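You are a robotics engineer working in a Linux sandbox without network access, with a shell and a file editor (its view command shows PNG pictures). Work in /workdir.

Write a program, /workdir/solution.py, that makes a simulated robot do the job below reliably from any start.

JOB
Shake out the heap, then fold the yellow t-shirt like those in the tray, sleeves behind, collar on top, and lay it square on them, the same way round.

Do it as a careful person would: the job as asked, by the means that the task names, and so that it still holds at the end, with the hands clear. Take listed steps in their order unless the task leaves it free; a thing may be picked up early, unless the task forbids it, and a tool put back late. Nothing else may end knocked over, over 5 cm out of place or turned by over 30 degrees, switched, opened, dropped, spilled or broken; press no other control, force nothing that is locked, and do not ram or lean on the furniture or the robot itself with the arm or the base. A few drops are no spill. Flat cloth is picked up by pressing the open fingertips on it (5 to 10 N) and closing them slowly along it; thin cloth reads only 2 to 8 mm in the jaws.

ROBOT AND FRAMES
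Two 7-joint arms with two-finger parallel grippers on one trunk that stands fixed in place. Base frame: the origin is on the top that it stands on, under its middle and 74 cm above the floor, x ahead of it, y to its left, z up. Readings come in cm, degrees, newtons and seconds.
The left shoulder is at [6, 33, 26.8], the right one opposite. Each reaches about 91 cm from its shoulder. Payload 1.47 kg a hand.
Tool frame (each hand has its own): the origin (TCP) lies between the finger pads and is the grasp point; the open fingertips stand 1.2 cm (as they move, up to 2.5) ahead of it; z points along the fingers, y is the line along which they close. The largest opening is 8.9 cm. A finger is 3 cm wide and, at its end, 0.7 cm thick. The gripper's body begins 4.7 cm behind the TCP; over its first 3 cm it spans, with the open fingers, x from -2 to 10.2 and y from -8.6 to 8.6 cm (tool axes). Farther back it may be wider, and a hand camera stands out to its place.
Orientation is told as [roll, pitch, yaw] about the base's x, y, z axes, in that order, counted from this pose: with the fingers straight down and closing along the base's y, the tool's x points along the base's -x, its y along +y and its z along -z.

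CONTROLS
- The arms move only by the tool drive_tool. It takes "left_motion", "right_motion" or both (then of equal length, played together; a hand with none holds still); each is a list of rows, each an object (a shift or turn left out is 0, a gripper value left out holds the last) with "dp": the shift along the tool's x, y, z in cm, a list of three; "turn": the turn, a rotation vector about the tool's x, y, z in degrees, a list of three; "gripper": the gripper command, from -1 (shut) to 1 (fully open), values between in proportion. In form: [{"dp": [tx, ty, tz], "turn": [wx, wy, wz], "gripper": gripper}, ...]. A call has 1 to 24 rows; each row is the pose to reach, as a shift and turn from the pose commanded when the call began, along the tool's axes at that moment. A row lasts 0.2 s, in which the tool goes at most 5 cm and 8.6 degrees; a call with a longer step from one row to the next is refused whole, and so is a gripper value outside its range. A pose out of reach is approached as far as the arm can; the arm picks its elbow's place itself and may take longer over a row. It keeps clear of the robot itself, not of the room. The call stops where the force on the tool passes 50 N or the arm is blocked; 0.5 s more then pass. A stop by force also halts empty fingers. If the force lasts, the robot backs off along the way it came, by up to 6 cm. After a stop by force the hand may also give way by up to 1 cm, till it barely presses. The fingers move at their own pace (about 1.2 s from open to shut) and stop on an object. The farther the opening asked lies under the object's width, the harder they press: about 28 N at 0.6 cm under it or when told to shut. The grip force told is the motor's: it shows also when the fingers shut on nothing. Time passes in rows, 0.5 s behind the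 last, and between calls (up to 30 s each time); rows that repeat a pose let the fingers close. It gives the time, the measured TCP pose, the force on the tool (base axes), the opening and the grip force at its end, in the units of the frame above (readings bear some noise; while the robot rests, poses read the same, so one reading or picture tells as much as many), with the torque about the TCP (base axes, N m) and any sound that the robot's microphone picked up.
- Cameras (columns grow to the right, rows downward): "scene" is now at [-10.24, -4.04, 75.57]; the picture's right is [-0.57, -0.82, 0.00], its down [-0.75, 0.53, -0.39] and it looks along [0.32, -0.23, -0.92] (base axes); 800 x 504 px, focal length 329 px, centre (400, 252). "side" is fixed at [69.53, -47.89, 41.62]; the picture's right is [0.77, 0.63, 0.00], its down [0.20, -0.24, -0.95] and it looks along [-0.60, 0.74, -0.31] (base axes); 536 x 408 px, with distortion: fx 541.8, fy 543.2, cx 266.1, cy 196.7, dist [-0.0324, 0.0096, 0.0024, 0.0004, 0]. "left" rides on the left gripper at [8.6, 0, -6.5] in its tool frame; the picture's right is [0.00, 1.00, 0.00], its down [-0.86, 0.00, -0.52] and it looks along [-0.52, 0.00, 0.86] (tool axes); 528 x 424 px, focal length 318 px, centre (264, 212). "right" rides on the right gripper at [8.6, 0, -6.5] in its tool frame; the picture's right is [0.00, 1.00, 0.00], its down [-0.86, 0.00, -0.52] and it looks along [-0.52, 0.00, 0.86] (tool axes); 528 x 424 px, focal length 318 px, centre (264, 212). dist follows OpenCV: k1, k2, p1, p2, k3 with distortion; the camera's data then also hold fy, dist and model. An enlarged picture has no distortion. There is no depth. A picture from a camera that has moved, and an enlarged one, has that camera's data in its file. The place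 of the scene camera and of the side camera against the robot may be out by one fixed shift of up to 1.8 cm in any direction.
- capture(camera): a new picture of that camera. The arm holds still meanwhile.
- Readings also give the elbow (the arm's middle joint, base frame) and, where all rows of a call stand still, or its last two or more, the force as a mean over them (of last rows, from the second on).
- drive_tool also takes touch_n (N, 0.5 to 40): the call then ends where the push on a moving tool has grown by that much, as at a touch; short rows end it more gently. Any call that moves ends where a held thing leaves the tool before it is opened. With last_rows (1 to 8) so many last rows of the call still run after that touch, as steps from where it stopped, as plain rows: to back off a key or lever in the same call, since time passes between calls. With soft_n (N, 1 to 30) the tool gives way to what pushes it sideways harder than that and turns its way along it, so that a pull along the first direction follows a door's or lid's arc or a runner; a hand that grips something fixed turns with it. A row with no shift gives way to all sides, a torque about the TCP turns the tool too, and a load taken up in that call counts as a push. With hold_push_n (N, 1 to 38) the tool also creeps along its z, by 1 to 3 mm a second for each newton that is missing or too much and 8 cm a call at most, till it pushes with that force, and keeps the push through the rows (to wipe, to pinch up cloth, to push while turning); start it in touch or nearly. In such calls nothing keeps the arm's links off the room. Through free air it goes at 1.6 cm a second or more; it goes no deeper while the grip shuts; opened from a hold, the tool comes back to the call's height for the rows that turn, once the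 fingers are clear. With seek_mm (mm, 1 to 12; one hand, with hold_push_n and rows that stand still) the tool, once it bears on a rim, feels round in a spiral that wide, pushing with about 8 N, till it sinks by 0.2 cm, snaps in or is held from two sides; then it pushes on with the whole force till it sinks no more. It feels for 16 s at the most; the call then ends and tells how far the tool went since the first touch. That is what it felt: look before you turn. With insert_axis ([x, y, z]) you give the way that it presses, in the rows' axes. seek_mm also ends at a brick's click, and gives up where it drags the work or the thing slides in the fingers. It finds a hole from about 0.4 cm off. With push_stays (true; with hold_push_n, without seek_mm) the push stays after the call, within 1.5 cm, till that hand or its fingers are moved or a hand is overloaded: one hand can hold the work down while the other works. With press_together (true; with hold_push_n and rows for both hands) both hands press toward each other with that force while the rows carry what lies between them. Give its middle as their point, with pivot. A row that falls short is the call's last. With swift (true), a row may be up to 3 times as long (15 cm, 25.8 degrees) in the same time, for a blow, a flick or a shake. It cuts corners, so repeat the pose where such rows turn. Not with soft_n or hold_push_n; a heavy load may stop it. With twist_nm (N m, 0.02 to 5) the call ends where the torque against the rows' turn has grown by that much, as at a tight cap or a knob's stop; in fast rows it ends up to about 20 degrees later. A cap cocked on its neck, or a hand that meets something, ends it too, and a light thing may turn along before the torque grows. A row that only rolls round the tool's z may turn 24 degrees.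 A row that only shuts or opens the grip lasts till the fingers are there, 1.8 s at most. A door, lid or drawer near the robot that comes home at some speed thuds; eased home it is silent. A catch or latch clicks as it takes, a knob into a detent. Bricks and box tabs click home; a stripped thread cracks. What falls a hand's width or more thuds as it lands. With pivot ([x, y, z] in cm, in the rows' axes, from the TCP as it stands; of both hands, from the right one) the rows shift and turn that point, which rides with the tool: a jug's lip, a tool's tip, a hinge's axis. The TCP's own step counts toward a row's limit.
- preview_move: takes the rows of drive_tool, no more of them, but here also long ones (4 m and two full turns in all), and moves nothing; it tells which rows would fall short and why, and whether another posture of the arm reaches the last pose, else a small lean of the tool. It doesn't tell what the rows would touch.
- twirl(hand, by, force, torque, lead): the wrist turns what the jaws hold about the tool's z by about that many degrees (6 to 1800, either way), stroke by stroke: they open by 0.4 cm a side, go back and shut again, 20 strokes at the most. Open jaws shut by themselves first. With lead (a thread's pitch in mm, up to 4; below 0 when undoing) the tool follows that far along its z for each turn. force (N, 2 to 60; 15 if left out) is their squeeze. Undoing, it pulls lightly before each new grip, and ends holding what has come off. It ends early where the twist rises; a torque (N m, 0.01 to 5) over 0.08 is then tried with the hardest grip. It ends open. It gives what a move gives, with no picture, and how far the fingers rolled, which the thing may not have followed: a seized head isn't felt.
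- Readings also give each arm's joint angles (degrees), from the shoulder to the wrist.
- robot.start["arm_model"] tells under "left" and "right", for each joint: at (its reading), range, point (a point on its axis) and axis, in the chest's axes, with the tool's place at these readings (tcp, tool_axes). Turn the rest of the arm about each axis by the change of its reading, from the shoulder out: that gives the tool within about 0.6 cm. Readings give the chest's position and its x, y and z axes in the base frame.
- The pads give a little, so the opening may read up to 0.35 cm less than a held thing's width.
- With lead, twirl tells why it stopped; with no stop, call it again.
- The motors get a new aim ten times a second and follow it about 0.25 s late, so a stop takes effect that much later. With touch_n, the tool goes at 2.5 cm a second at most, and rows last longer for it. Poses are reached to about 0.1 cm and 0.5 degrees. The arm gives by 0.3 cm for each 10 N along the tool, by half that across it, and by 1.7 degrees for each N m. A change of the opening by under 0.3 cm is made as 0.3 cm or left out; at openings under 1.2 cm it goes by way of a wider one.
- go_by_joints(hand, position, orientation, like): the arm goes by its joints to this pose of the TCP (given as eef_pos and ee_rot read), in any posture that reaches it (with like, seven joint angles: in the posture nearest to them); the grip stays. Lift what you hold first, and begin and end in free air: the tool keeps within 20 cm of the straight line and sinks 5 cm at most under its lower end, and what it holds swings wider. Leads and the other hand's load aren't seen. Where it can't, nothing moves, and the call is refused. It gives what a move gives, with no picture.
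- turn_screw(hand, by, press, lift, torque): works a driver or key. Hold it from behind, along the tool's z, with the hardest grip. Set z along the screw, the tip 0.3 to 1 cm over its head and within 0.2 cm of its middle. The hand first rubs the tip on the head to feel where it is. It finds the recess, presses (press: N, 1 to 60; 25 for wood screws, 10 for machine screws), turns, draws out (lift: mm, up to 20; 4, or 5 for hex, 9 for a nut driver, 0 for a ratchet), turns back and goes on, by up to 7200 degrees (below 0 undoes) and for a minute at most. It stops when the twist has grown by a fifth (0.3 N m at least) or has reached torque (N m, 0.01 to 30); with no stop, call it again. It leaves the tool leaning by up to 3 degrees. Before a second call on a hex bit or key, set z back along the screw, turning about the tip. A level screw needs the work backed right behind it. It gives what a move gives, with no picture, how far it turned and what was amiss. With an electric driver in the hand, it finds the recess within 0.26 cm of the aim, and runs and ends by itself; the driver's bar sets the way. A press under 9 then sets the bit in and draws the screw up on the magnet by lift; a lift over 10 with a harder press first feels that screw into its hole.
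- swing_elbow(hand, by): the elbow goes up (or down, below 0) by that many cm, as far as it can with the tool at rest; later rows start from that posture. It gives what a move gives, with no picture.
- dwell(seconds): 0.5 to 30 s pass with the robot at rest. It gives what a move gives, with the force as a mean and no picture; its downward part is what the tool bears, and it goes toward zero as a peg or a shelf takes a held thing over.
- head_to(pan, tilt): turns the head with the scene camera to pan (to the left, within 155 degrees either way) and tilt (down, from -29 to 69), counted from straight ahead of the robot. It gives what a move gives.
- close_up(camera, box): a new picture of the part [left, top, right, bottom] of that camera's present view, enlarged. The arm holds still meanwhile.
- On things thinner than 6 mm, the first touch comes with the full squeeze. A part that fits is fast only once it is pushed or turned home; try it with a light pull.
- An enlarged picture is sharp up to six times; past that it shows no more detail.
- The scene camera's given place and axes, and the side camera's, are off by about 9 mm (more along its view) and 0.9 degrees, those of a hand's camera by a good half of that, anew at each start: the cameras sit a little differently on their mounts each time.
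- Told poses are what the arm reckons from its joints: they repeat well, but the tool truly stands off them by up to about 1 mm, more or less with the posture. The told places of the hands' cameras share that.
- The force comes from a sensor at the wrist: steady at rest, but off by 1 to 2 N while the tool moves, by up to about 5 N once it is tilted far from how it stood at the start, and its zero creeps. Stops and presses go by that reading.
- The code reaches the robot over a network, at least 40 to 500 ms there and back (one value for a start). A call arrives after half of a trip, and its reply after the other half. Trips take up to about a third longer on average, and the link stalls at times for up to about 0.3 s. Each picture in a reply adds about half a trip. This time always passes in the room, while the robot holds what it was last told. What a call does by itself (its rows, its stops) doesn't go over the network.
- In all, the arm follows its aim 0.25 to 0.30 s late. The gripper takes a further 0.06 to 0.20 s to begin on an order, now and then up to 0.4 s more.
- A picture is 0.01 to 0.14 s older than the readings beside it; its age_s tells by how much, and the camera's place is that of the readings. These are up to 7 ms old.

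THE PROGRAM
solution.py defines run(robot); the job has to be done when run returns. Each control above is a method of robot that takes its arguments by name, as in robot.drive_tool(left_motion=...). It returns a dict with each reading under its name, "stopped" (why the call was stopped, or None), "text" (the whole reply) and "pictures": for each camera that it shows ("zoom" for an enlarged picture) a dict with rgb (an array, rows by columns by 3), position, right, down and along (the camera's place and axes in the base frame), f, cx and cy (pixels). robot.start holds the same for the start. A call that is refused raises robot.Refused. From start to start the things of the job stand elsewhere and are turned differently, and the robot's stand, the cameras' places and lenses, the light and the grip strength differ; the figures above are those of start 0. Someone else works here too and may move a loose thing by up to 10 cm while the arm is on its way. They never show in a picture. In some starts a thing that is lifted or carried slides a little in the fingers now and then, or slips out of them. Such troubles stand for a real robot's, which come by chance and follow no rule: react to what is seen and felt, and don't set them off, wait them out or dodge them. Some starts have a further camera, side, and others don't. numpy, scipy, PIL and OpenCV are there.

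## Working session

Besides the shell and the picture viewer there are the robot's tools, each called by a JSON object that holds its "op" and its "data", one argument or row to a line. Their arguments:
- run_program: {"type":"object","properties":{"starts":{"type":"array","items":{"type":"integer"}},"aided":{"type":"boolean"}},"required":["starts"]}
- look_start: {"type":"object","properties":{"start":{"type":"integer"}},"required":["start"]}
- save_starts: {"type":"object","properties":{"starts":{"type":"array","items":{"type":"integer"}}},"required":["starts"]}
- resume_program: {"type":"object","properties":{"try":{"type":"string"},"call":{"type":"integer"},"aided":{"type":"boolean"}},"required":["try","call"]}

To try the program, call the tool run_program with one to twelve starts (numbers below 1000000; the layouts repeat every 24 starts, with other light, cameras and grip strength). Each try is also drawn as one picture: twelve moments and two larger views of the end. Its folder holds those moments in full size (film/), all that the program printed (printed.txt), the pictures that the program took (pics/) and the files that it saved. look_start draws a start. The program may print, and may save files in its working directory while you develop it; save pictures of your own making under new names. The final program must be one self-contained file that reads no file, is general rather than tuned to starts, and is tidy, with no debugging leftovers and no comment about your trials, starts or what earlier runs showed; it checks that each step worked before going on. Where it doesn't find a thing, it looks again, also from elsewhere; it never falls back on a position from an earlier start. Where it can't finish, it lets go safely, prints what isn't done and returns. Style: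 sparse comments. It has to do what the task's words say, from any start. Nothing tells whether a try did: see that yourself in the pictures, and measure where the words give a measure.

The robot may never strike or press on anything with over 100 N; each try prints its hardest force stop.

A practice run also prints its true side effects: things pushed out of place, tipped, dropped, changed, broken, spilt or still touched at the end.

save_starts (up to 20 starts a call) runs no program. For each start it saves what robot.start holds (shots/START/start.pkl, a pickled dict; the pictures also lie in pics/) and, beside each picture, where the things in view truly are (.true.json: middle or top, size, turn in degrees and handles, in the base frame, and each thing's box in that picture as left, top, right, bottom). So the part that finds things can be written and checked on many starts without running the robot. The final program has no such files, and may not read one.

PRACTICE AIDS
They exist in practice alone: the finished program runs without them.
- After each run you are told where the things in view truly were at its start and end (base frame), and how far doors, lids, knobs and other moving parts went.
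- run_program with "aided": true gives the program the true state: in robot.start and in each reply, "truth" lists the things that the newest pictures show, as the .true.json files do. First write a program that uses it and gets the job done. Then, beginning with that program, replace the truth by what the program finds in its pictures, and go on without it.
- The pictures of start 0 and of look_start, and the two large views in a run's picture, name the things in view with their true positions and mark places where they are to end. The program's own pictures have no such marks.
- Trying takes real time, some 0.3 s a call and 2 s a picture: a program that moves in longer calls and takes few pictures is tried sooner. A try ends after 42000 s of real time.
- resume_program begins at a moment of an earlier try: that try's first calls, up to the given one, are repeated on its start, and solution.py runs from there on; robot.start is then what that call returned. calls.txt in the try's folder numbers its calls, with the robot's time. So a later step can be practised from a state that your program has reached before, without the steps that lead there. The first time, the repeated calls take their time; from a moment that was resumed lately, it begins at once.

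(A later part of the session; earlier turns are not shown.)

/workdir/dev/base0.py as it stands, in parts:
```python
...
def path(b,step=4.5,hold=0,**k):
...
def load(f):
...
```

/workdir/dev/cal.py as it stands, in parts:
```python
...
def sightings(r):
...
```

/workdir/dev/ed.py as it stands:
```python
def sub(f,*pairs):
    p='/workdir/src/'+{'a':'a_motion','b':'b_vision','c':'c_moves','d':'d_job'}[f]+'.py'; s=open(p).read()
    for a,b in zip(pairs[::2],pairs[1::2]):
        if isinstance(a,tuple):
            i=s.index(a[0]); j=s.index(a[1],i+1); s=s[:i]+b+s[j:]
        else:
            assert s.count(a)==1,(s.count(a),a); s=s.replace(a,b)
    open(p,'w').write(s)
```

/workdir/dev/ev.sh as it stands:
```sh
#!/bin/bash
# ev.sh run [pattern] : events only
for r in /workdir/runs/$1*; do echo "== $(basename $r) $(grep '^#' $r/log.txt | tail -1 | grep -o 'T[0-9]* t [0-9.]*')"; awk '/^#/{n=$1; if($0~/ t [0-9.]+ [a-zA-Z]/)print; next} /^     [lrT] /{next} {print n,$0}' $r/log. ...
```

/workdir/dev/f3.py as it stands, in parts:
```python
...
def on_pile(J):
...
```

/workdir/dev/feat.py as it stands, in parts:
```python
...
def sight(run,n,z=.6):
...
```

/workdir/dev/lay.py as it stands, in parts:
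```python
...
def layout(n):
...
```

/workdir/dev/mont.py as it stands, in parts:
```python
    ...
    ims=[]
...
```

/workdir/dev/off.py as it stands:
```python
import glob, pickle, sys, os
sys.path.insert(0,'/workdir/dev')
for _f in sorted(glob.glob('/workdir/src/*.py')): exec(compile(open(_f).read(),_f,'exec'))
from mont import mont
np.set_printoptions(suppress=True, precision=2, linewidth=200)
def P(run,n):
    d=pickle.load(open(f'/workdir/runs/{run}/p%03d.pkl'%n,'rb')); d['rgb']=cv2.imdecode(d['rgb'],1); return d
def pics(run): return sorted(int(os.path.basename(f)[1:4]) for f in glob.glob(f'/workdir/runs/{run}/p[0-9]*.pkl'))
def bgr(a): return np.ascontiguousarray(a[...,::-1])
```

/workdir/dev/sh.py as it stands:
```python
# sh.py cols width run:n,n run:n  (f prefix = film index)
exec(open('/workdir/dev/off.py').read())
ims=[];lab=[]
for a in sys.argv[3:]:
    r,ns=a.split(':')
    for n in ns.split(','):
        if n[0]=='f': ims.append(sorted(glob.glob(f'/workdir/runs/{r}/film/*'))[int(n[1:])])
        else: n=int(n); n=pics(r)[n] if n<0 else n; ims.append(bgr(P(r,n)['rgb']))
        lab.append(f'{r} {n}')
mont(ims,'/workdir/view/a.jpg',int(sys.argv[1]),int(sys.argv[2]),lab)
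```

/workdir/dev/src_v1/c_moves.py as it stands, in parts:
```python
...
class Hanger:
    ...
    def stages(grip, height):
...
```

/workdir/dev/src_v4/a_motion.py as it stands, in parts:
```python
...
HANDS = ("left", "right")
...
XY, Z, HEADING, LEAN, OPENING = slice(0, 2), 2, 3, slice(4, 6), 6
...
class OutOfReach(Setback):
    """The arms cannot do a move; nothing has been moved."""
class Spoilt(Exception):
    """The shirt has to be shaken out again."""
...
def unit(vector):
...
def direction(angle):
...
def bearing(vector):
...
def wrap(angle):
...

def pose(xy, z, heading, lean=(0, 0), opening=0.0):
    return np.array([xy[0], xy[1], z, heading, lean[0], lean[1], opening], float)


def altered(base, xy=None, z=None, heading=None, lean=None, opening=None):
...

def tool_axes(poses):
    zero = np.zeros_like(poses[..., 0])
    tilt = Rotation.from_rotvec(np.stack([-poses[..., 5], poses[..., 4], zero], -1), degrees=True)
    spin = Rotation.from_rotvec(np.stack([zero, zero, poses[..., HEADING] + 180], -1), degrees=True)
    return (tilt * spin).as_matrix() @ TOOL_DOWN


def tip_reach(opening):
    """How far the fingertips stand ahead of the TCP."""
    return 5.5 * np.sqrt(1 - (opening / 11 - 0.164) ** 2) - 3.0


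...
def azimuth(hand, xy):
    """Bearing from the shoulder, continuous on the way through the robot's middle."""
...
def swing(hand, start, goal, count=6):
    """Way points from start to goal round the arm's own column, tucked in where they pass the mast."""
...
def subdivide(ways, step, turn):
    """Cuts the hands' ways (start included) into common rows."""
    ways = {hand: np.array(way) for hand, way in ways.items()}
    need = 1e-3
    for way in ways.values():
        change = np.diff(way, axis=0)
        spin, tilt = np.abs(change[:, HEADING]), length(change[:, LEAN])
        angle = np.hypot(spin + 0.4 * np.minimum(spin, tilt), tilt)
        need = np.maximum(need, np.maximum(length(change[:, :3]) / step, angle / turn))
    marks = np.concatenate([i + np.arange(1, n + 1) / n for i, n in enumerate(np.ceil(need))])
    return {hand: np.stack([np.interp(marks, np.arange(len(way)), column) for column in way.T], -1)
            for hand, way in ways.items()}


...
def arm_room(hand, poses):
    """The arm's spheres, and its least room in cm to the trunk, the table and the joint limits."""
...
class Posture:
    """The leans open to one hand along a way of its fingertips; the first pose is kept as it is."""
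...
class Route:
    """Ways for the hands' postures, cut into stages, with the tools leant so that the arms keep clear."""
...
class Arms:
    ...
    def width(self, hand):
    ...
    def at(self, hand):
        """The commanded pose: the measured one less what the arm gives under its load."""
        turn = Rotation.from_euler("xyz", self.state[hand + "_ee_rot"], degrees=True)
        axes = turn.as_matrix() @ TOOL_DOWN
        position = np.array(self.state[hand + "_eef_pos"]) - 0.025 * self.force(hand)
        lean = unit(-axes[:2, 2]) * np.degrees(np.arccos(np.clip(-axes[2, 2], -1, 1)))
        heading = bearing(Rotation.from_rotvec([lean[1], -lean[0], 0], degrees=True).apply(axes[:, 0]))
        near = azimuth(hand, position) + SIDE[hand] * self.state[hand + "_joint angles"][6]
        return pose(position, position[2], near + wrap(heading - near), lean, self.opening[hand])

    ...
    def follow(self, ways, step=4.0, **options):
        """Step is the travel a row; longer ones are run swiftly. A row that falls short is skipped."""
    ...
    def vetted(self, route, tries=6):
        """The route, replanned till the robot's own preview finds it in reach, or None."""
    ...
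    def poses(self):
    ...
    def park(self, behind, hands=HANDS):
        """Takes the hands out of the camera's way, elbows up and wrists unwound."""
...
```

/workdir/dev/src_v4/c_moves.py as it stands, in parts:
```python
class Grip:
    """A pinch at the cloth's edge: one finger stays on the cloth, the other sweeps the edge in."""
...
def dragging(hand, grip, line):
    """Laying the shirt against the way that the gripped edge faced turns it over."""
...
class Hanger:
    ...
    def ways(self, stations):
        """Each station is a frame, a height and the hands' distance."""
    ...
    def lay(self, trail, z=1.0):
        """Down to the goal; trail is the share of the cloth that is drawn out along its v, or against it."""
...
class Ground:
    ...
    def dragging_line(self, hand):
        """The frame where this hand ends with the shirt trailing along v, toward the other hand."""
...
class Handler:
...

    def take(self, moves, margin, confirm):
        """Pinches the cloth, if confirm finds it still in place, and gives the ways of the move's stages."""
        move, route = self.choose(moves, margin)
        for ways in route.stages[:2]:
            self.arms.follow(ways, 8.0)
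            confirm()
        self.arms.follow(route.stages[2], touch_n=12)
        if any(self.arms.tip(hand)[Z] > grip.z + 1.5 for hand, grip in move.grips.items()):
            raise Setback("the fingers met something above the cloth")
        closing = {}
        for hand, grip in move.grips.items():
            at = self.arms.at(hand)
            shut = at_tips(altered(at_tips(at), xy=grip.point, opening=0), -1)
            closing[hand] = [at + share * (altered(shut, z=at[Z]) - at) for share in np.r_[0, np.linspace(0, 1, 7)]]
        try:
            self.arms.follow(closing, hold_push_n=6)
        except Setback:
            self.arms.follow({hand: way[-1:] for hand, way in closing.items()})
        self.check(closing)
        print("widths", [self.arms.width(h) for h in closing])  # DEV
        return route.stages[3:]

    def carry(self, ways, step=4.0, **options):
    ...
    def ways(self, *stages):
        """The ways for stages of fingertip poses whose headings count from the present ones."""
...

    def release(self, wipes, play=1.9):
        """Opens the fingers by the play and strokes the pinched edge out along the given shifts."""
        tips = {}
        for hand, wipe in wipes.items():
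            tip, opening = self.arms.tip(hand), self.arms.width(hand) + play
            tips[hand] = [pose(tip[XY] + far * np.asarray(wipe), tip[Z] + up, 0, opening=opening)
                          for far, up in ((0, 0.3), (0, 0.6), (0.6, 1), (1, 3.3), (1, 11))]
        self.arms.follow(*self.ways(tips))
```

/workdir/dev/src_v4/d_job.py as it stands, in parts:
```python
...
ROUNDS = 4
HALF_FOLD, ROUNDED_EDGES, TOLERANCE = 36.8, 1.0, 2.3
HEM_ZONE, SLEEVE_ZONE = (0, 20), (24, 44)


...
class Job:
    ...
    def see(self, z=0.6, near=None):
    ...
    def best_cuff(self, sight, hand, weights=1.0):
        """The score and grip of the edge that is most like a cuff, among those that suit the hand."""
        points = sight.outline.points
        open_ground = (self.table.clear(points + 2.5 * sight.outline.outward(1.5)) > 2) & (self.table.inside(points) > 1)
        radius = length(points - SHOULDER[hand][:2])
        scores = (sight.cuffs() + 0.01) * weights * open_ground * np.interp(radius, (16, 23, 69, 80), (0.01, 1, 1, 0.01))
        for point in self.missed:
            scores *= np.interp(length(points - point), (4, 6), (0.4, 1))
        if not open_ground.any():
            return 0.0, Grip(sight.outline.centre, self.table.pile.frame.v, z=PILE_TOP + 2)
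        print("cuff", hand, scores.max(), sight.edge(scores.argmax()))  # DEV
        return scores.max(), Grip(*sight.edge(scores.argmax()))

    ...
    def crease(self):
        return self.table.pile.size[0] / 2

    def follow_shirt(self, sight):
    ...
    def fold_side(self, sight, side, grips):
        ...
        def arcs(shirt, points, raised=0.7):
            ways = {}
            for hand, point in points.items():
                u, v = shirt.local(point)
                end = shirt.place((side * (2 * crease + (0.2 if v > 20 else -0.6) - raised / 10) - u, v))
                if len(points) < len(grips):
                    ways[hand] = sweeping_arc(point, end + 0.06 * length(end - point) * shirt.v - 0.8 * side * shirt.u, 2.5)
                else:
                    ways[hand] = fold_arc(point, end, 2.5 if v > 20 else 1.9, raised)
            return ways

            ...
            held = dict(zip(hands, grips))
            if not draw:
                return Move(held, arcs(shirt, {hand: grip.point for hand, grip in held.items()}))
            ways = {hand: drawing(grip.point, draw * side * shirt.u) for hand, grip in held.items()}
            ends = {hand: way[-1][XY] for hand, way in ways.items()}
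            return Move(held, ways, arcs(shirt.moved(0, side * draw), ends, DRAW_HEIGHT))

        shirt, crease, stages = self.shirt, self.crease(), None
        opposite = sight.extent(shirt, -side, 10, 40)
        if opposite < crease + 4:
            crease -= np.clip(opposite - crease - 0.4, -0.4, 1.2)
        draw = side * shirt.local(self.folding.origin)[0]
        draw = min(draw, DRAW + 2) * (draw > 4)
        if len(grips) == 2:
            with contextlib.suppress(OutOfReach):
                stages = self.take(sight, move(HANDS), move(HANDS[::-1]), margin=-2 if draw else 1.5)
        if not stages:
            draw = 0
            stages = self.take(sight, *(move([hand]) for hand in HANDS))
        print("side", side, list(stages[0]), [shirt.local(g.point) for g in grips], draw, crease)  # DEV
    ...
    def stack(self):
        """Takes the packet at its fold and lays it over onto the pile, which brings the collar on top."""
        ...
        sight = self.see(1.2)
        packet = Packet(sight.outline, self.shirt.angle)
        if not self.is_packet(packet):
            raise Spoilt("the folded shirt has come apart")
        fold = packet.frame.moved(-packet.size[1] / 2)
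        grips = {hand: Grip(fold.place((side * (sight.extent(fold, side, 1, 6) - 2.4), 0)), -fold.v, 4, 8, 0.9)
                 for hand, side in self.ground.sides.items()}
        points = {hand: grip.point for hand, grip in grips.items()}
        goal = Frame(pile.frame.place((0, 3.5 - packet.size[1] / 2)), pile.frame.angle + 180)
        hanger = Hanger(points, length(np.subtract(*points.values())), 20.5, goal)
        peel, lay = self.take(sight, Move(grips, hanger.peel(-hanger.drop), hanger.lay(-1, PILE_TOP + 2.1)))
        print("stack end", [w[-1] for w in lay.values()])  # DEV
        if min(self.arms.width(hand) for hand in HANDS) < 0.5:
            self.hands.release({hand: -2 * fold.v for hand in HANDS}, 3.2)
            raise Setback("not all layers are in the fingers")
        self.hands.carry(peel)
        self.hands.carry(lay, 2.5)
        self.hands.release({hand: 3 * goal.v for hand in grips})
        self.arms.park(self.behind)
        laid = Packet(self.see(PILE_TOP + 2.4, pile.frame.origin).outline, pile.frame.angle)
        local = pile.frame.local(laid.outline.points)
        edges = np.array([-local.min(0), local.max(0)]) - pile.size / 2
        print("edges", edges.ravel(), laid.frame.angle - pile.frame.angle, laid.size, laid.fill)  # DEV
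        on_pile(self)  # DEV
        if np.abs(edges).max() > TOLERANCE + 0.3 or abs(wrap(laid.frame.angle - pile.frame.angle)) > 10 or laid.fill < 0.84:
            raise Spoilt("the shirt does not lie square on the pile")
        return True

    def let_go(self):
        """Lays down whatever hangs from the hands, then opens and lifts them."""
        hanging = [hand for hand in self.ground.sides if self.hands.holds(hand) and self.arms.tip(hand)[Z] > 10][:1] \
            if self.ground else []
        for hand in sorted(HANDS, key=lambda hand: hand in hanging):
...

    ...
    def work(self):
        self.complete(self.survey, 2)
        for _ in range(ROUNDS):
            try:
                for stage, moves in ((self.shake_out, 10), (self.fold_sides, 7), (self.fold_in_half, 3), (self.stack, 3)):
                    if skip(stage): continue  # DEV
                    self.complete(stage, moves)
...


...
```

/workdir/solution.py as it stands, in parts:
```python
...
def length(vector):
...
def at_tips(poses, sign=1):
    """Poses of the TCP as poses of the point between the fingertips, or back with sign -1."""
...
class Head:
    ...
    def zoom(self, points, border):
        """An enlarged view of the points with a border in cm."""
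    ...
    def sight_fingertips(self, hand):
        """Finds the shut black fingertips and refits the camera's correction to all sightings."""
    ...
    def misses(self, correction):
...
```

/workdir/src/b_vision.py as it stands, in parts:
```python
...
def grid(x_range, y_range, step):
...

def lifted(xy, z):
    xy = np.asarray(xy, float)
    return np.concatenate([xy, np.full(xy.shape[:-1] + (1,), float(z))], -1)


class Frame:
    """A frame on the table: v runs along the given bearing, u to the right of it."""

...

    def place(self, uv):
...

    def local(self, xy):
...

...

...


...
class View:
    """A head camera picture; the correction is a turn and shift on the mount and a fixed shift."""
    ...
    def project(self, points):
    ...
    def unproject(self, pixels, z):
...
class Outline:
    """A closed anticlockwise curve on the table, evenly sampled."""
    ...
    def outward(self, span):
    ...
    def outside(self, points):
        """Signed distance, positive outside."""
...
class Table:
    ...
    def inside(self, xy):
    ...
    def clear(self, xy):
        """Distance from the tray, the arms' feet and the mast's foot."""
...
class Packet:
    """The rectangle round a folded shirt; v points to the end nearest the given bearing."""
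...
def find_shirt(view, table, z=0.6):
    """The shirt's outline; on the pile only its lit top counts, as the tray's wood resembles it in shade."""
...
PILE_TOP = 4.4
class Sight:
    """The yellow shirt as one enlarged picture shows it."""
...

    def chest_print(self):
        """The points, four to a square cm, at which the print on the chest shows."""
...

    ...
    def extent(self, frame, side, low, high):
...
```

```bash
cd /workdir && python3 - <<'E'
import sys; sys.path.insert(0,'dev')
from ed import sub
sub('b',('    def sight_fingertips(self','    def misses(self'),'''    def sight_fingertips(self, hand):
        """Finds the shut black fingertips and refits the camera's correction to the sightings that agree."""
        at = self.arms.at(hand)
        view = self.zoom(at_tips(at)[:3], 7)
        clearness, pixel = find_fingertips(view, at)
        if clearness < 0.6:
            return
        self.sightings.append((clearness, view.picture, at_tips(at)[:3], pixel))
        self.sightings.sort(key=lambda sighting: -sighting[0])
        while True:
            self.correction = least_squares(lambda guess: np.r_[self.misses(guess).ravel() / 0.1, guess / 1.5],
                                            np.zeros(9)).x
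            if length(self.misses(self.correction)).max() < 0.25:
                return
            self.sightings.pop()

''','for picture, tip, pixel in self.sightings]','for _, picture, tip, pixel in self.sightings]',
'''    return np.array(pixel, float) if best > 0.4 else None''','''    return best, np.array(pixel, float)''',
'''def find_fingertips(view, at):
''','''def find_fingertips(view, at):
    """How clearly the colourless fingertips stand out, and at which pixel."""
''')
E
ls -d runs/02[2-3]*; for r in runs/023*; do ls $r | grep pkl | tr '\n' ' '; echo; done; grep -n "def experiment" -A40 runs/023*/solution.py | head -70
```

```text
runs/022_start9
runs/023_start9
p002.pkl p003.pkl p004.pkl p011.pkl p012.pkl p016.pkl p017.pkl p024.pkl p025.pkl 
887:def experiment(robot):
888-    a,H,T,K=setup(robot,CAL9); o=see(a,H,T); F=Frame((35,30),-90); cut=[-30,30]
889-    F,d=fit_shirt(o,T,F,body(cut)); print('fit',F.origin,F.angle,d.mean(),d.max())
890-    S={'left':1,'right':-1}
891-    G={h:Grip(F.place((s*15.7,3.5)),s*F.u,1.8) for h,s in S.items()}
892-    _,st=K.take([Move(G,{h:fold_arc(G[h].point,F.place((s*5.6,3.5)),1.9) for h,s in S.items()})])
893-    K.carry(st[0]); K.release({h:-3*s*F.u for h,s in S.items()}); o=see(a,H,T)
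894-    G={}
895-    for h,s in S.items():
896-        L=F.local(o.points); L=L[np.abs(L[:,1]-(28 if s>0 else 31))<.3]; c=L[np.argmax(L@(s,0))]; G[h]=Grip(F.place(c),s*F.u,1.8); print(c)
897-    _,st=K.take([Move(G,{h:[pose(F.place((s*19.3,30)),1.5,0)] for h,s in S.items()})])
898-    K.carry(st[0]); H.look(); H.zoom(lifted(o.points,0),4)
899-    for h,s in S.items():
900-        K.carry(K.ways({h:fold_arc(a.tip(h)[XY],F.place((s*1.2,30)),2.2)})); K.release({h:-3*s*F.u}); a.park(False,[h])
901-    o=see(a,H,T)
902-    a.call('dwell',seconds=.5)
903-
904-def run(robot):
905-    out=sys.stdout; sys.stdout=open('log.txt','w',buffering=1)
906-    try: experiment(Logged(robot))
907-    except Exception:
908-        import traceback; traceback.print_exc(file=sys.stdout)
909-    sys.stdout.close(); sys.stdout=out
```

```bash
cd /workdir && python3 dev/sh.py 3 640 023_start9:12,25 030_start36:136,151 030_start23:134,149 030_start32:133,148 030_start18:126
```

```text
(no output)
```

View /workdir/view/a.jpg

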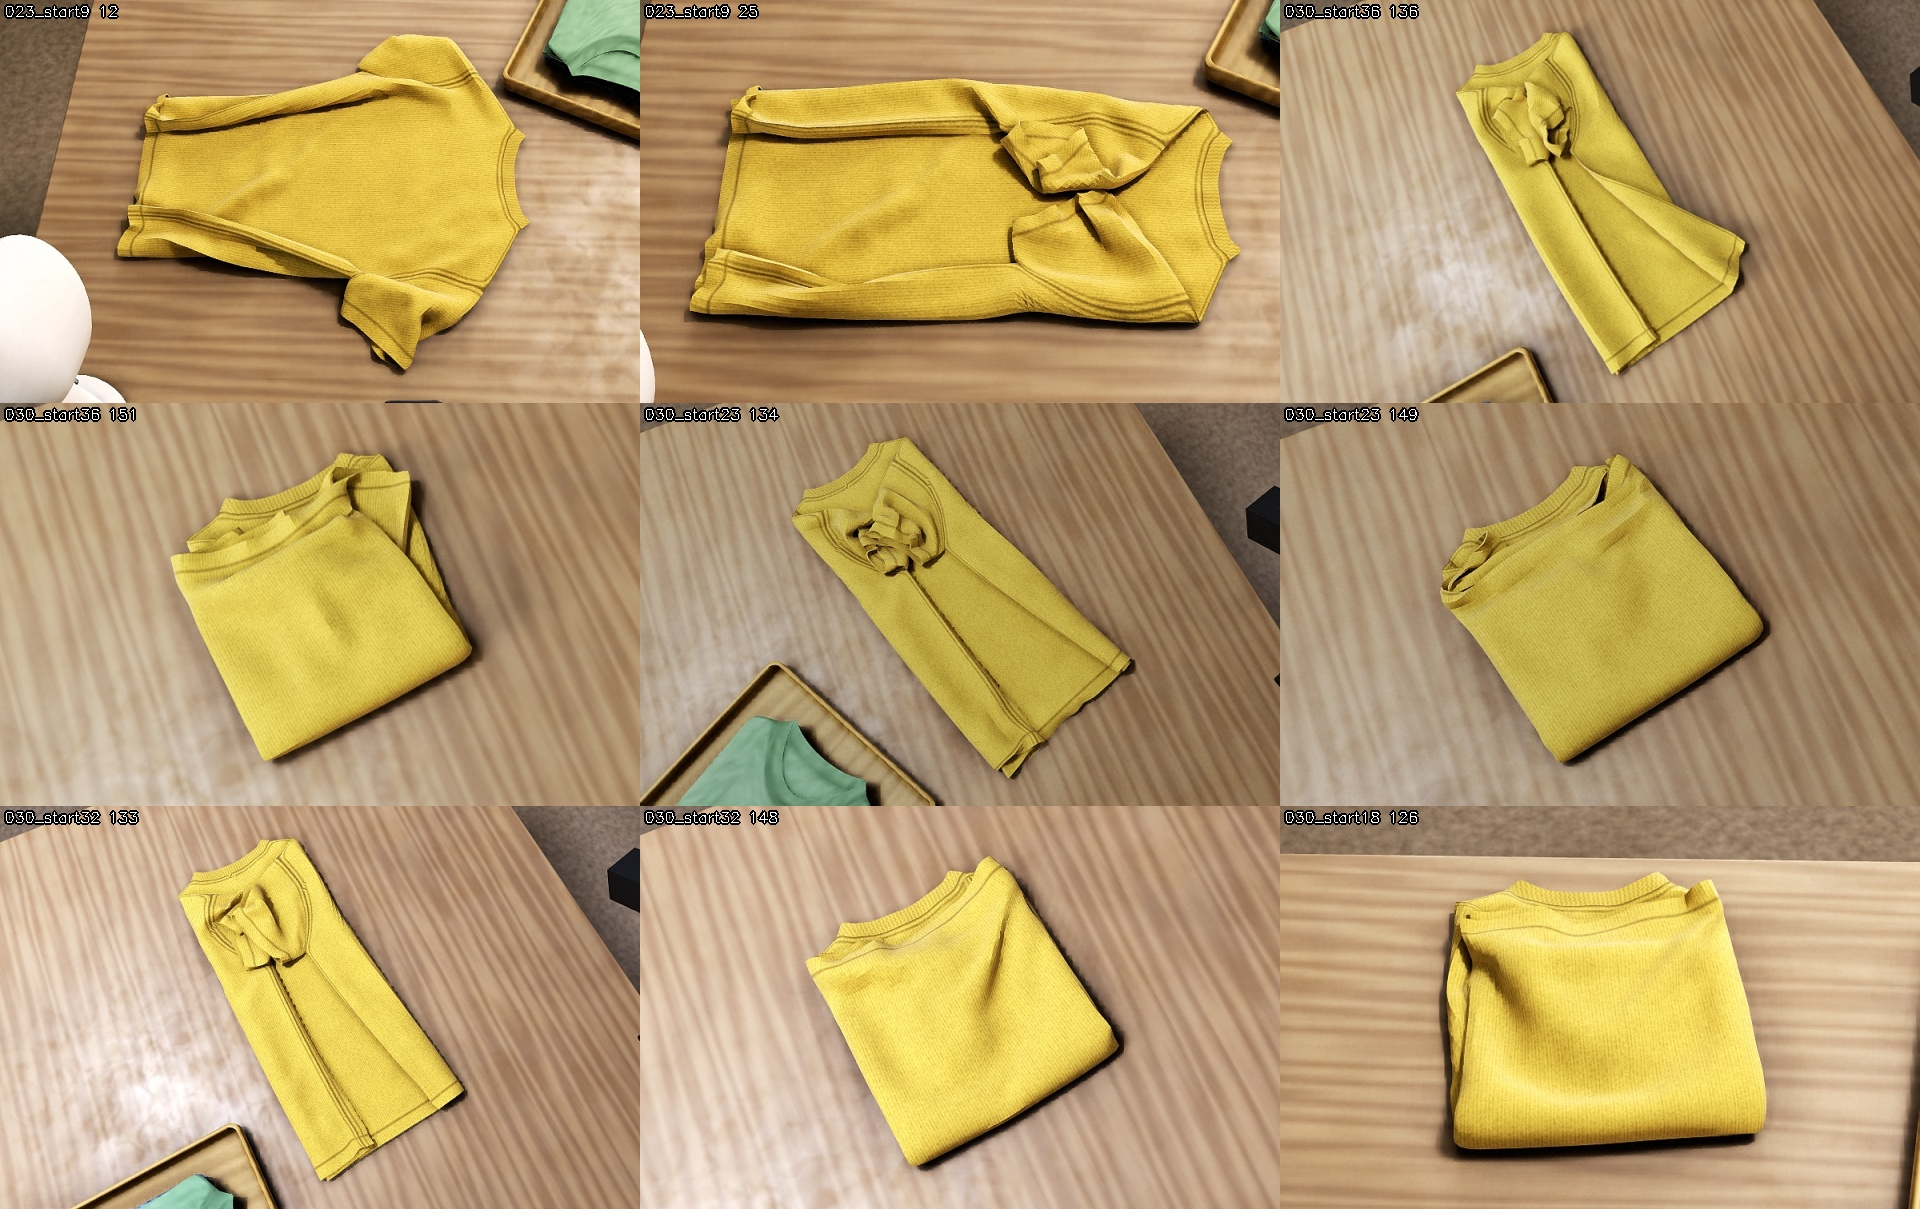

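```bash
cd /workdir && for r in 32 36 16 6 23 46 57 18; do dev/ev.sh 030_start$r "take margin|stack end|widths" 220 | grep -B2 "stack end" | head -3; done
```

```text
#155 take margin 2.11 {'r': ([-44.6, -2.1, 2.8, 94.6, 9.4, -17.2, 6.2]), 'l': ([ -45.8, 13.1, 2.9, -265.4, 7.3, 9.6, 6.2])}
#161 widths [0.83, 0.81]
#161 stack end [([-12.1, -28.7, 8.9, 184.2, -6.4, 6.4, 0. ]), ([ -27.2, -28.2, 7.7, -175.8, -30. , 52. , 0. ])]
#158 take margin 0.57 {'r': ([-45.2, -6.7, 2.8, 91.6, 8.5, -17.8, 6.2]), 'l': ([ -45.6, 8. , 2.9, -268.4, 7.7, 9.2, 6.2])}
#164 widths [0.76, 0.79]
#164 stack end [([ -8.6, -29.7, 8.6, 185.9, 0. , 28. , 0. ]), ([ -23.3, -30.4, 7.7, -174.1, -30. , 52. , 0. ])]
#156 take margin 2.26 {'r': ([-45.7, 0.1, 2.8, 100.9, 11.1, -15.2, 6.2]), 'l': ([ -48.5, 14.6, 2.9, -259.1, 6.2, 10.2, 6.2])}
#162 widths [0.8, 0.83]
#162 stack end [([-17.5, -29.2, 8.9, 171.3, 0. , 0. , 0. ]), ([ -32. , -25.7, 8.3, -188.7, -21. , 36.4, 0. ])]
#155 take margin 1.44 {'r': ([-44.3, -1.5, 2.9, 100.6, 5.7, -12.8, 6.2]), 'l': ([ -46.9, 13.2, 2.9, -259.4, 6.2, 10.2, 6.2])}
#161 widths [0.81, 0.73]
#161 stack end [([-18.2, -29.5, 8.9, 191.6, 6.4, -6.4, 0. ]), ([ -33.1, -30.6, 8.3, -168.4, -21. , 36.4, 0. ])]
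#156 take margin 2.22 {'r': ([-46.2, 0.1, 2.9, 101.1, 9.6, -7.1, 6.2]), 'l': ([ -49.2, 15.4, 2.9, -258.9, 6.1, 10.2, 6.2])}
#162 widths [0.82, 0.7]
#162 stack end [([-17.9, -22.1, 8.8, 207.3, 15.6, 9. , 0. ]), ([ -32.7, -28. , 8.3, -152.7, -21. , 36.4, 0. ])]
#142 take margin 1.38 {'l': ([49.6, 18.8, 2.8, 83.9, -6.1, 18.6, 6.2]), 'r': ([48. , 3.8, 2.9, 83.9, -8.9, -8.1, 6.2])}
#148 widths [0.8, 0.85]
#148 stack end [([ 41. , -26.9, 8.6, 14.8, 24.2, 14. , 0. ]), ([ 26.3, -30.7, 8.9, 14.8, 0. , 9. , 0. ])]
#130 take margin 2.55 {'l': ([49.8, 11.5, 2.9, 85.2, -8. , 0.7, 6.2]), 'r': ([ 48.7, -2.2, 2.9, -94.8, -8. , 0.7, 6.2])}
#136 widths [0.88, 0.8]
#136 stack end [([ 62.3, -23. , 8.6, 66.6, -24.2, 14. , 0. ]), ([ 57.8, -36.2, 8.9, -113.4, 0. , 0. , 0. ])]
#131 take margin 2.39 {'l': ([41.4, 7.4, 2.9, 95.7, 0.7, 7.5, 6.2]), 'r': ([ 42.6, -8.2, 2.9, -84.3, -8.9, 8.1, 6.2])}
#137 widths [0.75, 0.92]
#137 stack end [([ 51.7, -25.4, 8.8, 80.8, -9. , 15.6, 0. ]), ([ 49.6, -41.5, 8.9, -99.2, 0. , 0. , 0. ])]
```

```bash
cd /workdir && sed -n '/^#161 /,/^#169 /p' runs/030_start32/log.txt | cut -c1-200 | head -50; ls runs/030_start32/film runs/030_start36/film runs/030_start16/film
```

```text
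#161 drive_tool [8] {'hold_push_n': 6} T3161 t 216.4  
     l [-49.06, 12.74, 3.29] [-8.1, -9.0, -84.5] [1.8, 0.0, 9.0] 0.81 21.1 [155  32   6 110 -21  29 -88]
     r [-47.67, -2.39, 3.28] [-8.4, 17.8, -86.7] [1.7, 1.0, 6.7] 0.83 24.6 [148  35   4 107 -32  24  84]
     T [[[-65.5, 10.4, 1.6], [-64.2, -0.1, 0.7], [-57.7, 0.3, 1.1], [-59.2, 1.7, 1.6]], [-66.1, 3.7, 0.2], 0.24, 3.6]
widths [0.83, 0.81]
stack end [array([-12.1, -28.7,   8.9, 184.2,  -6.4,   6.4,   0. ]), array([ -27.2,  -28.2,    7.7, -175.8,  -30. ,   52. ,    0. ])]
#162 drive_tool [15] {} T3386 t 220.1  
     l [-56.54, 8.89, 31.21] [-16.0, -11.7, -66.1] [0.1, -0.9, -0.5] 0.73 18.6 [158  28   8  71 -18  68 -79]
     r [-51.03, -5.45, 31.27] [-12.3, 15.6, -69.0] [-0.4, 0.7, 0.0] 0.75 22.0 [135  16  23  90 -10  55  48]
     T [[[-58.1, 6.8, 11.7], [-54.6, -3.5, 12.3], [-52.9, -2.3, 17.2], [-54.2, -1.8, 16.4]], [-52.7, 2.7, 8.6], 0.09, 31.3]
#163 drive_tool [14] {} T3520 t 223.5  
     l [-28.34, -9.23, 31.89] [-10.4, -14.6, 5.5] [0.8, -0.3, -0.4] 0.73 18.7 [143  17  -8  82 -15  87 -39]
     r [-12.72, -8.94, 31.77] [10.2, 14.7, 5.4] [-1.2, -0.1, -0.2] 0.75 22.4 [134 -50  -8 147   0  66 -56]
     T [[[-26.6, -12.2, 12.3], [-16.0, -10.4, 12.5], [-16.7, -8.8, 17.5], [-18.0, -10.1, 16.3]], [-21.0, -7.9, 9.1], 0.09, 32.0]
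#164 drive_tool [16] {} T3686 t 227.2  
     l [-27.16, -28.23, 7.91] [-57.3, -22.3, 16.4] [1.0, 1.6, 3.4] 0.73 17.8 [151  53 -27  85 -58  45   4]
     r [-12.31, -28.58, 9.06] [-6.4, -5.9, 4.7] [-1.3, 1.8, 3.7] 0.75 22.8 [151 -43  14 174  16  57 -33]
     T [[[-27.8, -17.8, 5.2], [-14.1, -17.3, 5.9], [-15.7, -19.0, 6.3], [-17.8, -19.1, 5.7]], [-22.1, -11.4, 4.8], 0.27, 8.8]
#165 preview_move [5] {} T3691 t None  every row is in reach
#166 drive_tool [10] {} T3801 t 230.3  
     l [-26.94, -31.11, 18.81] [-57.3, -22.3, 16.3] [0.2, -0.8, -0.2] 2.68 0.1 [153  47 -35  82 -47  46 -12]
     r [-11.68, -31.75, 20.0] [-0.2, 0.2, 4.3] [-0.3, -0.1, -0.2] 2.68 0.0 [157 -70  15 167  14  82 -24]
     T [[[-28.0, -18.1, 5.0], [-14.1, -17.2, 5.9], [-15.8, -19.0, 6.3], [-17.8, -19.1, 5.7]], [-22.8, -12.1, 4.8], 0.3, 8.4]
#167 drive_tool [12] {'swift': True} T3810 t 233.3  
     l [-20.14, 27.08, 33.81] [-0.3, 0.2, 13.0] [-0.3, -0.3, 0.1] 2.96 0.0 [152 -42  10 134   6  88  -8]
     r [-20.07, -27.0, 34.02] [-0.1, -0.2, -13.0] [-0.2, -0.1, -0.1] 2.96 0.1 [143 -43  15 133  10  89 -13]
#168 head_to [] {'pan': -155.0, 'tilt': 69.0} T3819 t 238.0  
#169 capture [] {'camera': 'scene'} T3821 t None  
runs/030_start16/film:
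00_0s.png
01_22s.png
02_50s.png
03_70s.png
04_108s.png
05_132s.png
06_174s.png
07_194s.png
08_220s.png
09_234s.png
10_280s.png
11_297s.png

runs/030_start32/film:
00_0s.png
01_122s.png
02_238s.png
03_338s.png
04_380s.png
05_420s.png
06_469s.png
07_490s.png
08_514s.png
09_565s.png
10_588s.png
11_622s.png

runs/030_start36/film:
00_0s.png
01_47s.png
02_75s.png
03_134s.png
04_172s.png
05_217s.png
06_234s.png
07_296s.png
08_322s.png
09_360s.png
10_382s.png
11_406s.png
```

```bash
cd /workdir && grep -l "has been moved" runs/*/log.txt; grep -c "held thing left" runs/*/log.txt | grep -v ":0"; cat > dev/t1.py <<'E'
exec(open('/workdir/dev/off.py').read())
for d in sorted(glob.glob('/workdir/runs/02[4-9]_*')+glob.glob('/workdir/runs/03*')):
    r=os.path.basename(d); last=None; o=[]
    for n in pics(r):
        t=pickle.load(open(d+'/p%03d.pkl'%n,'rb'))['truth'] or []
        for x in t:
            if 'tray' in x['name']:
                c=np.array(x['centre'])
                if last is not None and length(c-last)>.5: o.append((n,(c-last).round(1).tolist()))
                last=c
    if o: print(r,o[:4])
p=P('030_start15',103); y=p['truth'][0]; F=Frame((-23.8,16.6),179.9); print(F.local(y['neck'][:2]),F.local(np.array(y['own_corners'])[:,:2]))
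E
python3 dev/t1.py; cat dev/rs.py; cat dev/_rs.py
```

```text
runs/024_start22/log.txt:3
runs/027_start20/log.txt:3
runs/027_start9/log.txt:3
runs/030_start32/log.txt:3
runs/030_start36/log.txt:3
runs/030_start57/log.txt:6
030_start18 [(305, [-0.6, 0.8, 0.0]), (363, [-0.6, 1.0, 0.0])]
030_start32 [(252, [-2.5, -6.2, 0.0]), (355, [0.1, -0.8, 0.0])]
030_start36 [(207, [0.8, 1.7, 0.0])]
030_start57 [(399, [-1.0, 0.8, 0.0]), (410, [-1.6, 1.6, 0.0])]
[-0.47 42.7 ] [[ 15.6    0.73]
 [-15.9    0.47]
 [-14.66  32.27]
 [ 16.94  33.83]]
# rs.py run:call:stage ... -> dev/_rs.py, the state to resume from
exec(open('/workdir/dev/off.py').read())
import re
num=lambda s:[float(x) for x in re.findall(r'-?\d+\.?\d*',s)]
R=[]
for a in sys.argv[1:]:
    r,n,stage=a.split(':'); n=int(n); log=open(f'/workdir/runs/{r}/log.txt').read()
    k=max(k for k in pics(r) if k<=n); p=P(r,k); i=log.find('\n#%d '%(n+1)); pre=log[:i] if i>0 else log
    last=lambda w:num(re.findall(r'\n(?:%s) (.*)'%w,pre)[-1])
    t=last('table'); t=t[1:] if len(t)==8 else t
    try: shirt=last('fit|flat|packet')[:3]
    except IndexError: shirt=None
    R.append(dict(run=r,n=n,stage=stage,f=float(p['f']),cor=p['fix'][0].tolist(),gains=p['fix'][1].tolist(),table=t[:4],place=t[4:],pile=last('pile'),shirt=shirt))
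open('/workdir/dev/_rs.py','w').write('RS=%r\n'%R+'''
def experiment(robot):
    f=list(robot.start['pictures'].values())[0]['f']; r=min(RS,key=lambda r:abs(r['f']-f)); print('RESUME',r['run'],r['n'],VAR)
    robot.n=r['n']; robot.start=robot.dwell(seconds=.5); J=Job(robot); J.head.correction=np.array(r['cor']); J.head.gains=np.array(r['gains'])
    T=J.table=Table.__new__(Table); T.front,T.back,T.left,T.right=r['table']; p=T.pile=Packet.__new__(Packet); p.frame=Frame(r['pile'][:2],r['pile'][2]); p.size=np.array(r['pile'][3:5])
    J.behind=bool(p.frame.origin[0]<5); J.sighted={True,False}; J.ground=Ground(T,J.behind); J.spreading,J.folding=J.ground.folding_places()
    print("\\npile",p.frame.origin,p.frame.angle,p.size); print("table",*r['table'],"place",J.folding.origin,J.folding.angle)
    if r['shirt']: J.shirt=Frame(r['shirt'][:2],r['shirt'][2]); J.shaken=True
    def sk(stage):
        if stage.__name__==r['stage']: globals()['skip']=lambda s:False; return False
        return True
    globals()['skip']=sk; J.survey=lambda:True; VAR['r']=r
    try: custom(J) if 'custom' in globals() else J.work()
    except KeyboardInterrupt: print('TIME')
    finish(robot)
''')
RS=[{'run': '027_start19', 'n': 114, 'stage': 'fold_sides', 'f': 734.2, 'cor': [0.2681938338814195, 1.1260174794034141, 0.4097683716630962, 0.2945120265117605, -0.7689247062054296, 0.5291139816187218, 0.7904004929102872, -0.4054551772991199, -0.12792416526935652], 'gains': [0.9526146650314331, 0.987518846988678, 1.0665313005447388], 'table': [49.0, 79.0, 45.0, 41.0], 'place': [-27.0, 15.0, 198.0], 'pile': [-22.7, -15.8, 109.96449806910582, 18.0, 21.8], 'shirt': [-29.7, 23.3, 198.90268331963188]}, {'run': '027_start2', 'n': 113, 'stage': 'fold_sides', 'f': 746.8, 'cor': [-0.533535997857705, 0.4978955446454602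, -0.5057728456881286, 0.16917462099842603, 0.027375181156537393, -0.1396918470871143, 0.8932117789749056, 0.08660061441802143, 0.15792791417750437], 'gains': [0.9752488136291504, 0.9987954497337341, 1.027311086654663], 'table': [45.5, 84.0, 43.0, 42.5], 'place': [-28.5, 10.5, 198.0], 'pile': [-24.4, -20.9, 115.46066608881347, 18.1, 21.7], 'shirt': [-30.9, 19.2, 198.3197020657582]}, {'run': '027_start14', 'n': 102, 'stage': 'fold_sides', 'f': 720.4, 'cor': [0.2033160532085878, -0.6481841255602707, -0.5859187650413898, -0.09865796877523848, 0.6517235450874095, -0.2637409273297622, -0.7148073309266552, -0.2601414692408554, -0.047295554358792284], 'gains': [0.9326207637786865, 0.9897807836532593, 1.0900037288665771], 'table': [47.5, 84.5, 44.0, 42.0], 'place': [-22.5, 4.5, 180.0], 'pile': [-17.8, -25.4, 91.38679500105715, 17.9, 22.0], 'shirt': [-22.0, 13.8, 181.13299862905623]}]

def experiment(robot):
    f=list(robot.start['pictures'].values())[0]['f']; r=min(RS,key=lambda r:abs(r['f']-f)); print('RESUME',r['run'],r['n'],VAR)
    robot.n=r['n']; robot.start=robot.dwell(seconds=.5); J=Job(robot); J.head.correction=np.array(r['cor']); J.head.gains=np.array(r['gains'])
    T=J.table=Table.__new__(Table); T.front,T.back,T.left,T.right=r['table']; p=T.pile=Packet.__new__(Packet); p.frame=Frame(r['pile'][:2],r['pile'][2]); p.size=np.array(r['pile'][3:5])
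    J.behind=bool(p.frame.origin[0]<5); J.sighted={True,False}; J.ground=Ground(T,J.behind); J.spreading,J.folding=J.ground.folding_places()
    print("\npile",p.frame.origin,p.frame.angle,p.size); print("table",*r['table'],"place",J.folding.origin,J.folding.angle)
    if r['shirt']: J.shirt=Frame(r['shirt'][:2],r['shirt'][2]); J.shaken=True
    def sk(stage):
        if stage.__name__==r['stage']: globals()['skip']=lambda s:False; return False
        return True
    globals()['skip']=sk; J.survey=lambda:True; VAR['r']=r
    try: custom(J) if 'custom' in globals() else J.work()
    except KeyboardInterrupt: print('TIME')
    finish(robot)
```

```bash
cd /workdir && python3 - <<'E'
import sys; sys.path.insert(0,'dev')
from ed import sub
sub('a',('def tool_axes(poses):','def tip_reach'),'''def tool_axes(poses):
    lean = np.radians(length(poses[..., LEAN]))[..., None]
    tool_z = -np.concatenate([np.sin(lean) * unit(poses[..., LEAN]), np.cos(lean)], -1)
    tool_x = unit(np.cross(tool_z, lifted(direction(poses[..., HEADING] + 90), 0)))
    return np.stack([tool_x, np.cross(tool_z, tool_x), tool_z], -1)


''','''def pose(xy, z''','''def lifted(xy, z):
    xy = np.asarray(xy, float)
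    return np.concatenate([xy, np.full(xy.shape[:-1] + (1,), float(z))], -1)


def pose(xy, z''',
'''        spin, tilt = np.abs(change[:, HEADING]), length(change[:, LEAN])
        angle = np.hypot(spin + 0.4 * np.minimum(spin, tilt), tilt)
''','''        axes = tool_axes(way[:-1] + np.multiply.outer(np.linspace(0, 1, 13), change))
        cosines = (np.sum(axes[1:] * axes[:-1], axis=(-1, -2)) - 1) / 2
        angle = 12 * np.degrees(np.arccos(np.clip(cosines, -1, 1))).max(0)
''',
'''        heading = bearing(Rotation.from_rotvec([lean[1], -lean[0], 0], degrees=True).apply(axes[:, 0]))
''','','wrap(heading - near)','wrap(bearing(axes[:, 0]) - near)')
sub('b',('def lifted(','class Frame'),'')
E
cat > dev/plan3.py <<'E'
exec(open('/workdir/dev/off.py').read()); exec(open('/workdir/dev/lay.py').read())
np.set_printoptions(precision=1)
for c,a in (((-16.1,-24),95),((-19.6,-21.9),93),((-23.1,-21),80)):
    F=Frame(c,a); p=F.place((-7.2,-7.8)); print(p)
    L=grid((-40,11),(0,71),10); t=np.zeros(L.shape[:2]+(7,)); t[...,XY]=p; t[...,Z]=6.5; t[...,HEADING]=a-270; t[...,LEAN]=L
    print(arm_room('left',at_tips(t.reshape(-1,7),-1))[1].reshape(L.shape[:2]))
E
python3 dev/plan3.py
```

```text
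[-22.6 -32.4]
[[ -8.6  -4.8  -1.2   0.2   1.   -1.5  -5.8 -10.8]
 [ -6.3  -2.3  -1.2   0.1   0.2   0.5  -0.6  -6.3]
 [ -3.9  -2.8  -0.9  -0.8  -0.6  -0.4   0.   -3.4]
 [ -4.   -2.7  -1.5  -1.3  -1.2  -1.   -1.1  -5.1]
 [ -4.5  -2.1  -1.6  -1.9  -2.6  -1.4  -2.6  -7.1]
 [ -4.6  -2.   -1.9  -3.5  -1.7  -1.6  -4.3  -9.3]]
[-26.4 -30.1]
[[ -9.1  -5.4  -1.9   1.2   1.7  -1.8  -6.1 -11. ]
 [ -6.5  -2.7   0.2   1.4   1.7   2.1  -1.2  -6.9]
 [ -4.   -1.4   0.2   0.2   0.4   0.7   1.2  -2.3]
 [ -3.   -1.6  -0.8  -0.6  -0.5  -0.2  -0.4  -4.1]
 [ -3.9  -1.6  -1.1  -1.   -1.   -0.8  -2.1  -6.2]
 [ -3.   -1.6  -1.2  -1.9  -2.1  -1.1  -4.   -8.7]]
[-31.5 -27.4]
[[-10.6  -7.   -3.7  -0.7   0.3  -3.2  -7.3 -11.6]
 [ -7.7  -4.1  -0.6   2.3   4.2   0.8  -3.8  -8.8]
 [ -4.9  -1.1   1.5   2.1   2.3   2.7   0.1  -5.8]
 [ -2.1  -0.4   0.6   0.7   0.8   1.3   0.8  -2.7]
 [ -2.5  -0.6  -0.2  -0.1  -0.1   0.3  -1.1  -4.9]
 [ -1.9  -0.9  -0.6  -0.5  -0.9  -0.3  -3.3  -7.4]]
```

```bash
cd /workdir && python3 - <<'E'
import sys; sys.path.insert(0,'dev')
from ed import sub
sub('c',('    def release(self, wipes','        self.arms.follow(*self.ways(tips))'),'''    def release(self, wipes, play=1.9):
        """Opens the fingers by the play and strokes the pinched edge out along the given shifts."""
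        tips = {}
        for hand, wipe in wipes.items():
            tip, opening = self.arms.tip(hand), self.arms.width(hand) + play
            hooked = max(-tip[LEAN] @ unit(wipe), 0) / 30
            tips[hand] = [pose(tip[XY] + far * np.asarray(wipe), tip[Z] + up + min(up, 1) * hooked, 0, opening=opening)
                          for far, up in ((0, 0.3), (0, 0.6), (0.6 - 0.15 * hooked, 1), (1, 3.3), (1, 11))]
''','''        self.arms.follow(*self.ways(tips))
''','''        self.arms.follow(*self.ways(tips))

    def reach(self, tips, hands=HANDS):
        """Takes the hand that follows the fingertip poses best, either way round, to the first; gives the rest."""
        def route(hand, turn):
            way = [altered(tip, heading=tip[HEADING] + turn) for tip in tips]
            posture = Posture(hand, [self.arms.tip(hand)] + swing(hand, self.arms.tip(hand), way[0]) + way[1:])
            return Route(self.arms.poses(), {hand: posture}, [6, len(tips) - 1])

        routes = [route(hand, turn) for hand in hands for turn in range(-540, 541, 180)
                  if abs(tips[0][HEADING] + turn - azimuth(hand, tips[0])) < 160]
        best = self.arms.vetted(min(routes, key=lambda route: route.cost))
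        if best is None or best.margin < 0:
            raise OutOfReach("the cloth is out of reach")
        self.arms.follow(best.stages[0], 7.0)
        return best.stages[1]

    def pat(self, xy, heading, z):
        """Presses the cloth lightly down with the open fingertips."""
        way = self.reach([pose(xy, z + height, heading, opening=5) for height in (12, 5.5, 0.3)])
        (hand, (above, down)), = way.items()
        self.arms.follow({hand: [above]})
        self.arms.follow({hand: [down]}, touch_n=3)
        self.arms.follow({hand: [altered(above, z=above[Z] + 4)]})
''')
sub('d','''HALF_FOLD, ROUNDED_EDGES, TOLERANCE = 36.8, 1.0, 2.3
HEM_ZONE, SLEEVE_ZONE = (0, 20), (24, 44)
''','''HALF_FOLD, ROUNDED_EDGES, TOLERANCE = 39.0, 1.0, 2.3
SLEEVE_ZONE = (24, 44)
''',
'''        open_ground = (self.table.clear(points + 2.5 * sight.outline.outward(1.5)) > 2) & (self.table.inside(points) > 1)
''','''        fingers = points + np.multiply.outer((-2.5, 2.5), sight.outline.outward(1.5))
        open_ground = (self.table.clear(fingers).min(0) > 2) & (self.table.inside(points) > 1)
''',
'''        if not open_ground.any():
            return 0.0, Grip(sight.outline.centre, self.table.pile.frame.v, z=PILE_TOP + 2)
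''','''        if not open_ground.any():
            raise Spoilt("no edge of the shirt lies free")
''',
'''        return self.table.pile.size[0] / 2
''','''        return self.table.pile.size[0] / 2 - 0.1
''',
'''(0.2 if v > 20 else -0.6)''','''(0.4 if v > 20 else -1.6)''',
'''        opposite = sight.extent(shirt, -side, 10, 40)
        if opposite < crease + 4:
            crease -= np.clip(opposite - crease - 0.4, -0.4, 1.2)
''','',
'''        goal = Frame(pile.frame.place((0, 3.5 - packet.size[1] / 2)), pile.frame.angle + 180)''','''        goal = Frame(pile.frame.place((0, 3.7 - pile.size[1] / 2)), pile.frame.angle + 180)''',
('''        self.arms.park(self.behind)
        laid = Packet(''','    def let_go'),'''        return True

    def pat_down(self):
        pile = self.table.pile
        self.arms.park(self.behind)
        for place in ((0, 1), (-4.5, -8), (4.5, -8)):
            with contextlib.suppress(OutOfReach):
                self.hands.pat(pile.frame.place(place), pile.frame.angle, PILE_TOP)
        self.arms.park(self.behind)
        return True

    def inspect(self):
        pile = self.table.pile
        laid = self.see(PILE_TOP + 2, pile.frame.origin).on_pile(pile)
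        local = pile.frame.local(laid.outline.points)
        edges = np.array([-local.min(0), local.max(0)]) - pile.size / 2
        print("edges", edges.ravel(), laid.frame.angle - pile.frame.angle, laid.size, laid.fill)  # DEV
        if np.abs(edges).max() > TOLERANCE + 0.3 or abs(wrap(laid.frame.angle - pile.frame.angle)) > 10 or laid.fill < 0.8:
            raise Spoilt("the shirt does not lie square on the pile")
        return True

    def clear_pile(self):
        """Takes the shirt back to the table if it lies on the pile, pinching it well away from the tray's rim."""
        pile = self.table.pile
        outline = self.see(PILE_TOP + 2, pile.frame.origin).outline
        spots = pile.frame.place(grid((-4, 5), (-6, 7), 2.0).reshape(-1, 2))
        depths = -outline.outside(spots)
        if depths.max() < 1.5:
            return True
        grip = Grip(spots[depths.argmax()] + 2 * pile.frame.v, pile.frame.v, 3.5, 0, PILE_TOP + 1.5)
        lift, lay = self.hands.take([dragging(hand, grip, self.ground.dragging_line(hand)) for hand in HANDS], -4)
        self.hands.carry(lift, 7.0)
        self.hands.carry(lay, 5.0)
        self.hands.release({hand: (0, 0) for hand in lay}, 3.2)

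''',
'''        for _ in range(ROUNDS):
            try:
                for stage, moves in ((self.shake_out, 10), (self.fold_sides, 7), (self.fold_in_half, 3), (self.stack, 3)):
''','''        stages = [(self.clear_pile, 3), (self.shake_out, 10), (self.fold_sides, 7), (self.fold_in_half, 3),
                  (self.stack, 3), (self.pat_down, 1), (self.inspect, 0)]
        for first in [1] + [0] * (ROUNDS - 1):
            try:
                for stage, moves in stages[first:]:
''')
sub('c','def take(self, moves, margin, confirm):','def take(self, moves, margin, confirm=lambda: None):')
sub('b','''    def chest_print(self):''','''    def on_pile(self, pile):
        """The folded shirt on the pile; it is thickest at its fold, and its far edges are seen at their top."""
        outline, pixels = self.outline, self.view.project(lifted(self.outline.points, PILE_TOP + 2))
        thickness = np.interp(pile.frame.local(outline.points)[:, 1], (-9, 5, 12), (2.6, 2.0, 0.4))
        far = np.sum(outline.outward(3) * unit(outline.points - self.view.position[:2]), -1)
        heights = PILE_TOP + 0.3 + thickness * (0.6 + 0.4 * np.clip(2 * far, -1, 1))
        return Packet(Outline(self.view.unproject(pixels, heights[:, None])), pile.frame.angle)

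    def chest_print(self):''')
E
cat > dev/t1.py <<'E'
exec(open('/workdir/dev/off.py').read()); exec(open('/workdir/dev/lay.py').read())
import re
np.set_printoptions(precision=1)
for r,n in (('57',161),('18',162),('27',155),('44',160),('46',173),('16',188),('23',188),('32',187),('36',190),('6',187)):
    r='030_start'+r; p=P(r,n); v=View(p,*p['fix']); e=[float(x) for x in re.findall(r'-?\d+\.?\d*',re.findall(r'\npile .*',open(f'runs/{r}/log.txt').read())[2])]
    T=layout(22); T.back=90; T.pile.frame=Frame(e[:2],e[2]); T.pile.size=np.array(e[3:5]); pile=T.pile
    laid=Sight(v,find_shirt(v,T,PILE_TOP+2)).on_pile(pile); l=pile.frame.local(laid.outline.points)
    print(r,l.min(0),l.max(0),round(wrap(laid.frame.angle-pile.frame.angle),1),laid.size,round(laid.fill,2))
E
python3 dev/t1.py
```

```text
030_start57 [ -9.4 -11.6] [10.  13.3] -2.1 [19.3 24.8] 0.89
030_start18 [-10.7 -11.7] [10.6 13.4] 3.1 [21.2 24.5] 0.86
030_start27 [ -9.9 -11. ] [10.  12.5] -1.4 [19.8 23.3] 0.89
030_start44 [-10.  -11.6] [ 9.3 12.7] 2.7 [18.7 23.9] 0.89
030_start46 [-10.2 -12.1] [ 8.9 12.6] -2.7 [19.3 24.7] 0.86
030_start16 [-11.  -11.4] [ 8.6 12.5] 3.7 [19.  23.8] 0.87
030_start23 [-11.3 -11.2] [ 9.8 12.8] 3.8 [20.5 24. ] 0.85
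030_start32 [-11.1 -13.4] [10. 12.] 7.5 [20.7 24.1] 0.83
030_start36 [-11.  -13.2] [10.6 12.3] 7.7 [21.3 24.8] 0.8
030_start6 [ -9.9 -12.3] [10.  12.1] 1.8 [19.8 24.2] 0.86
```

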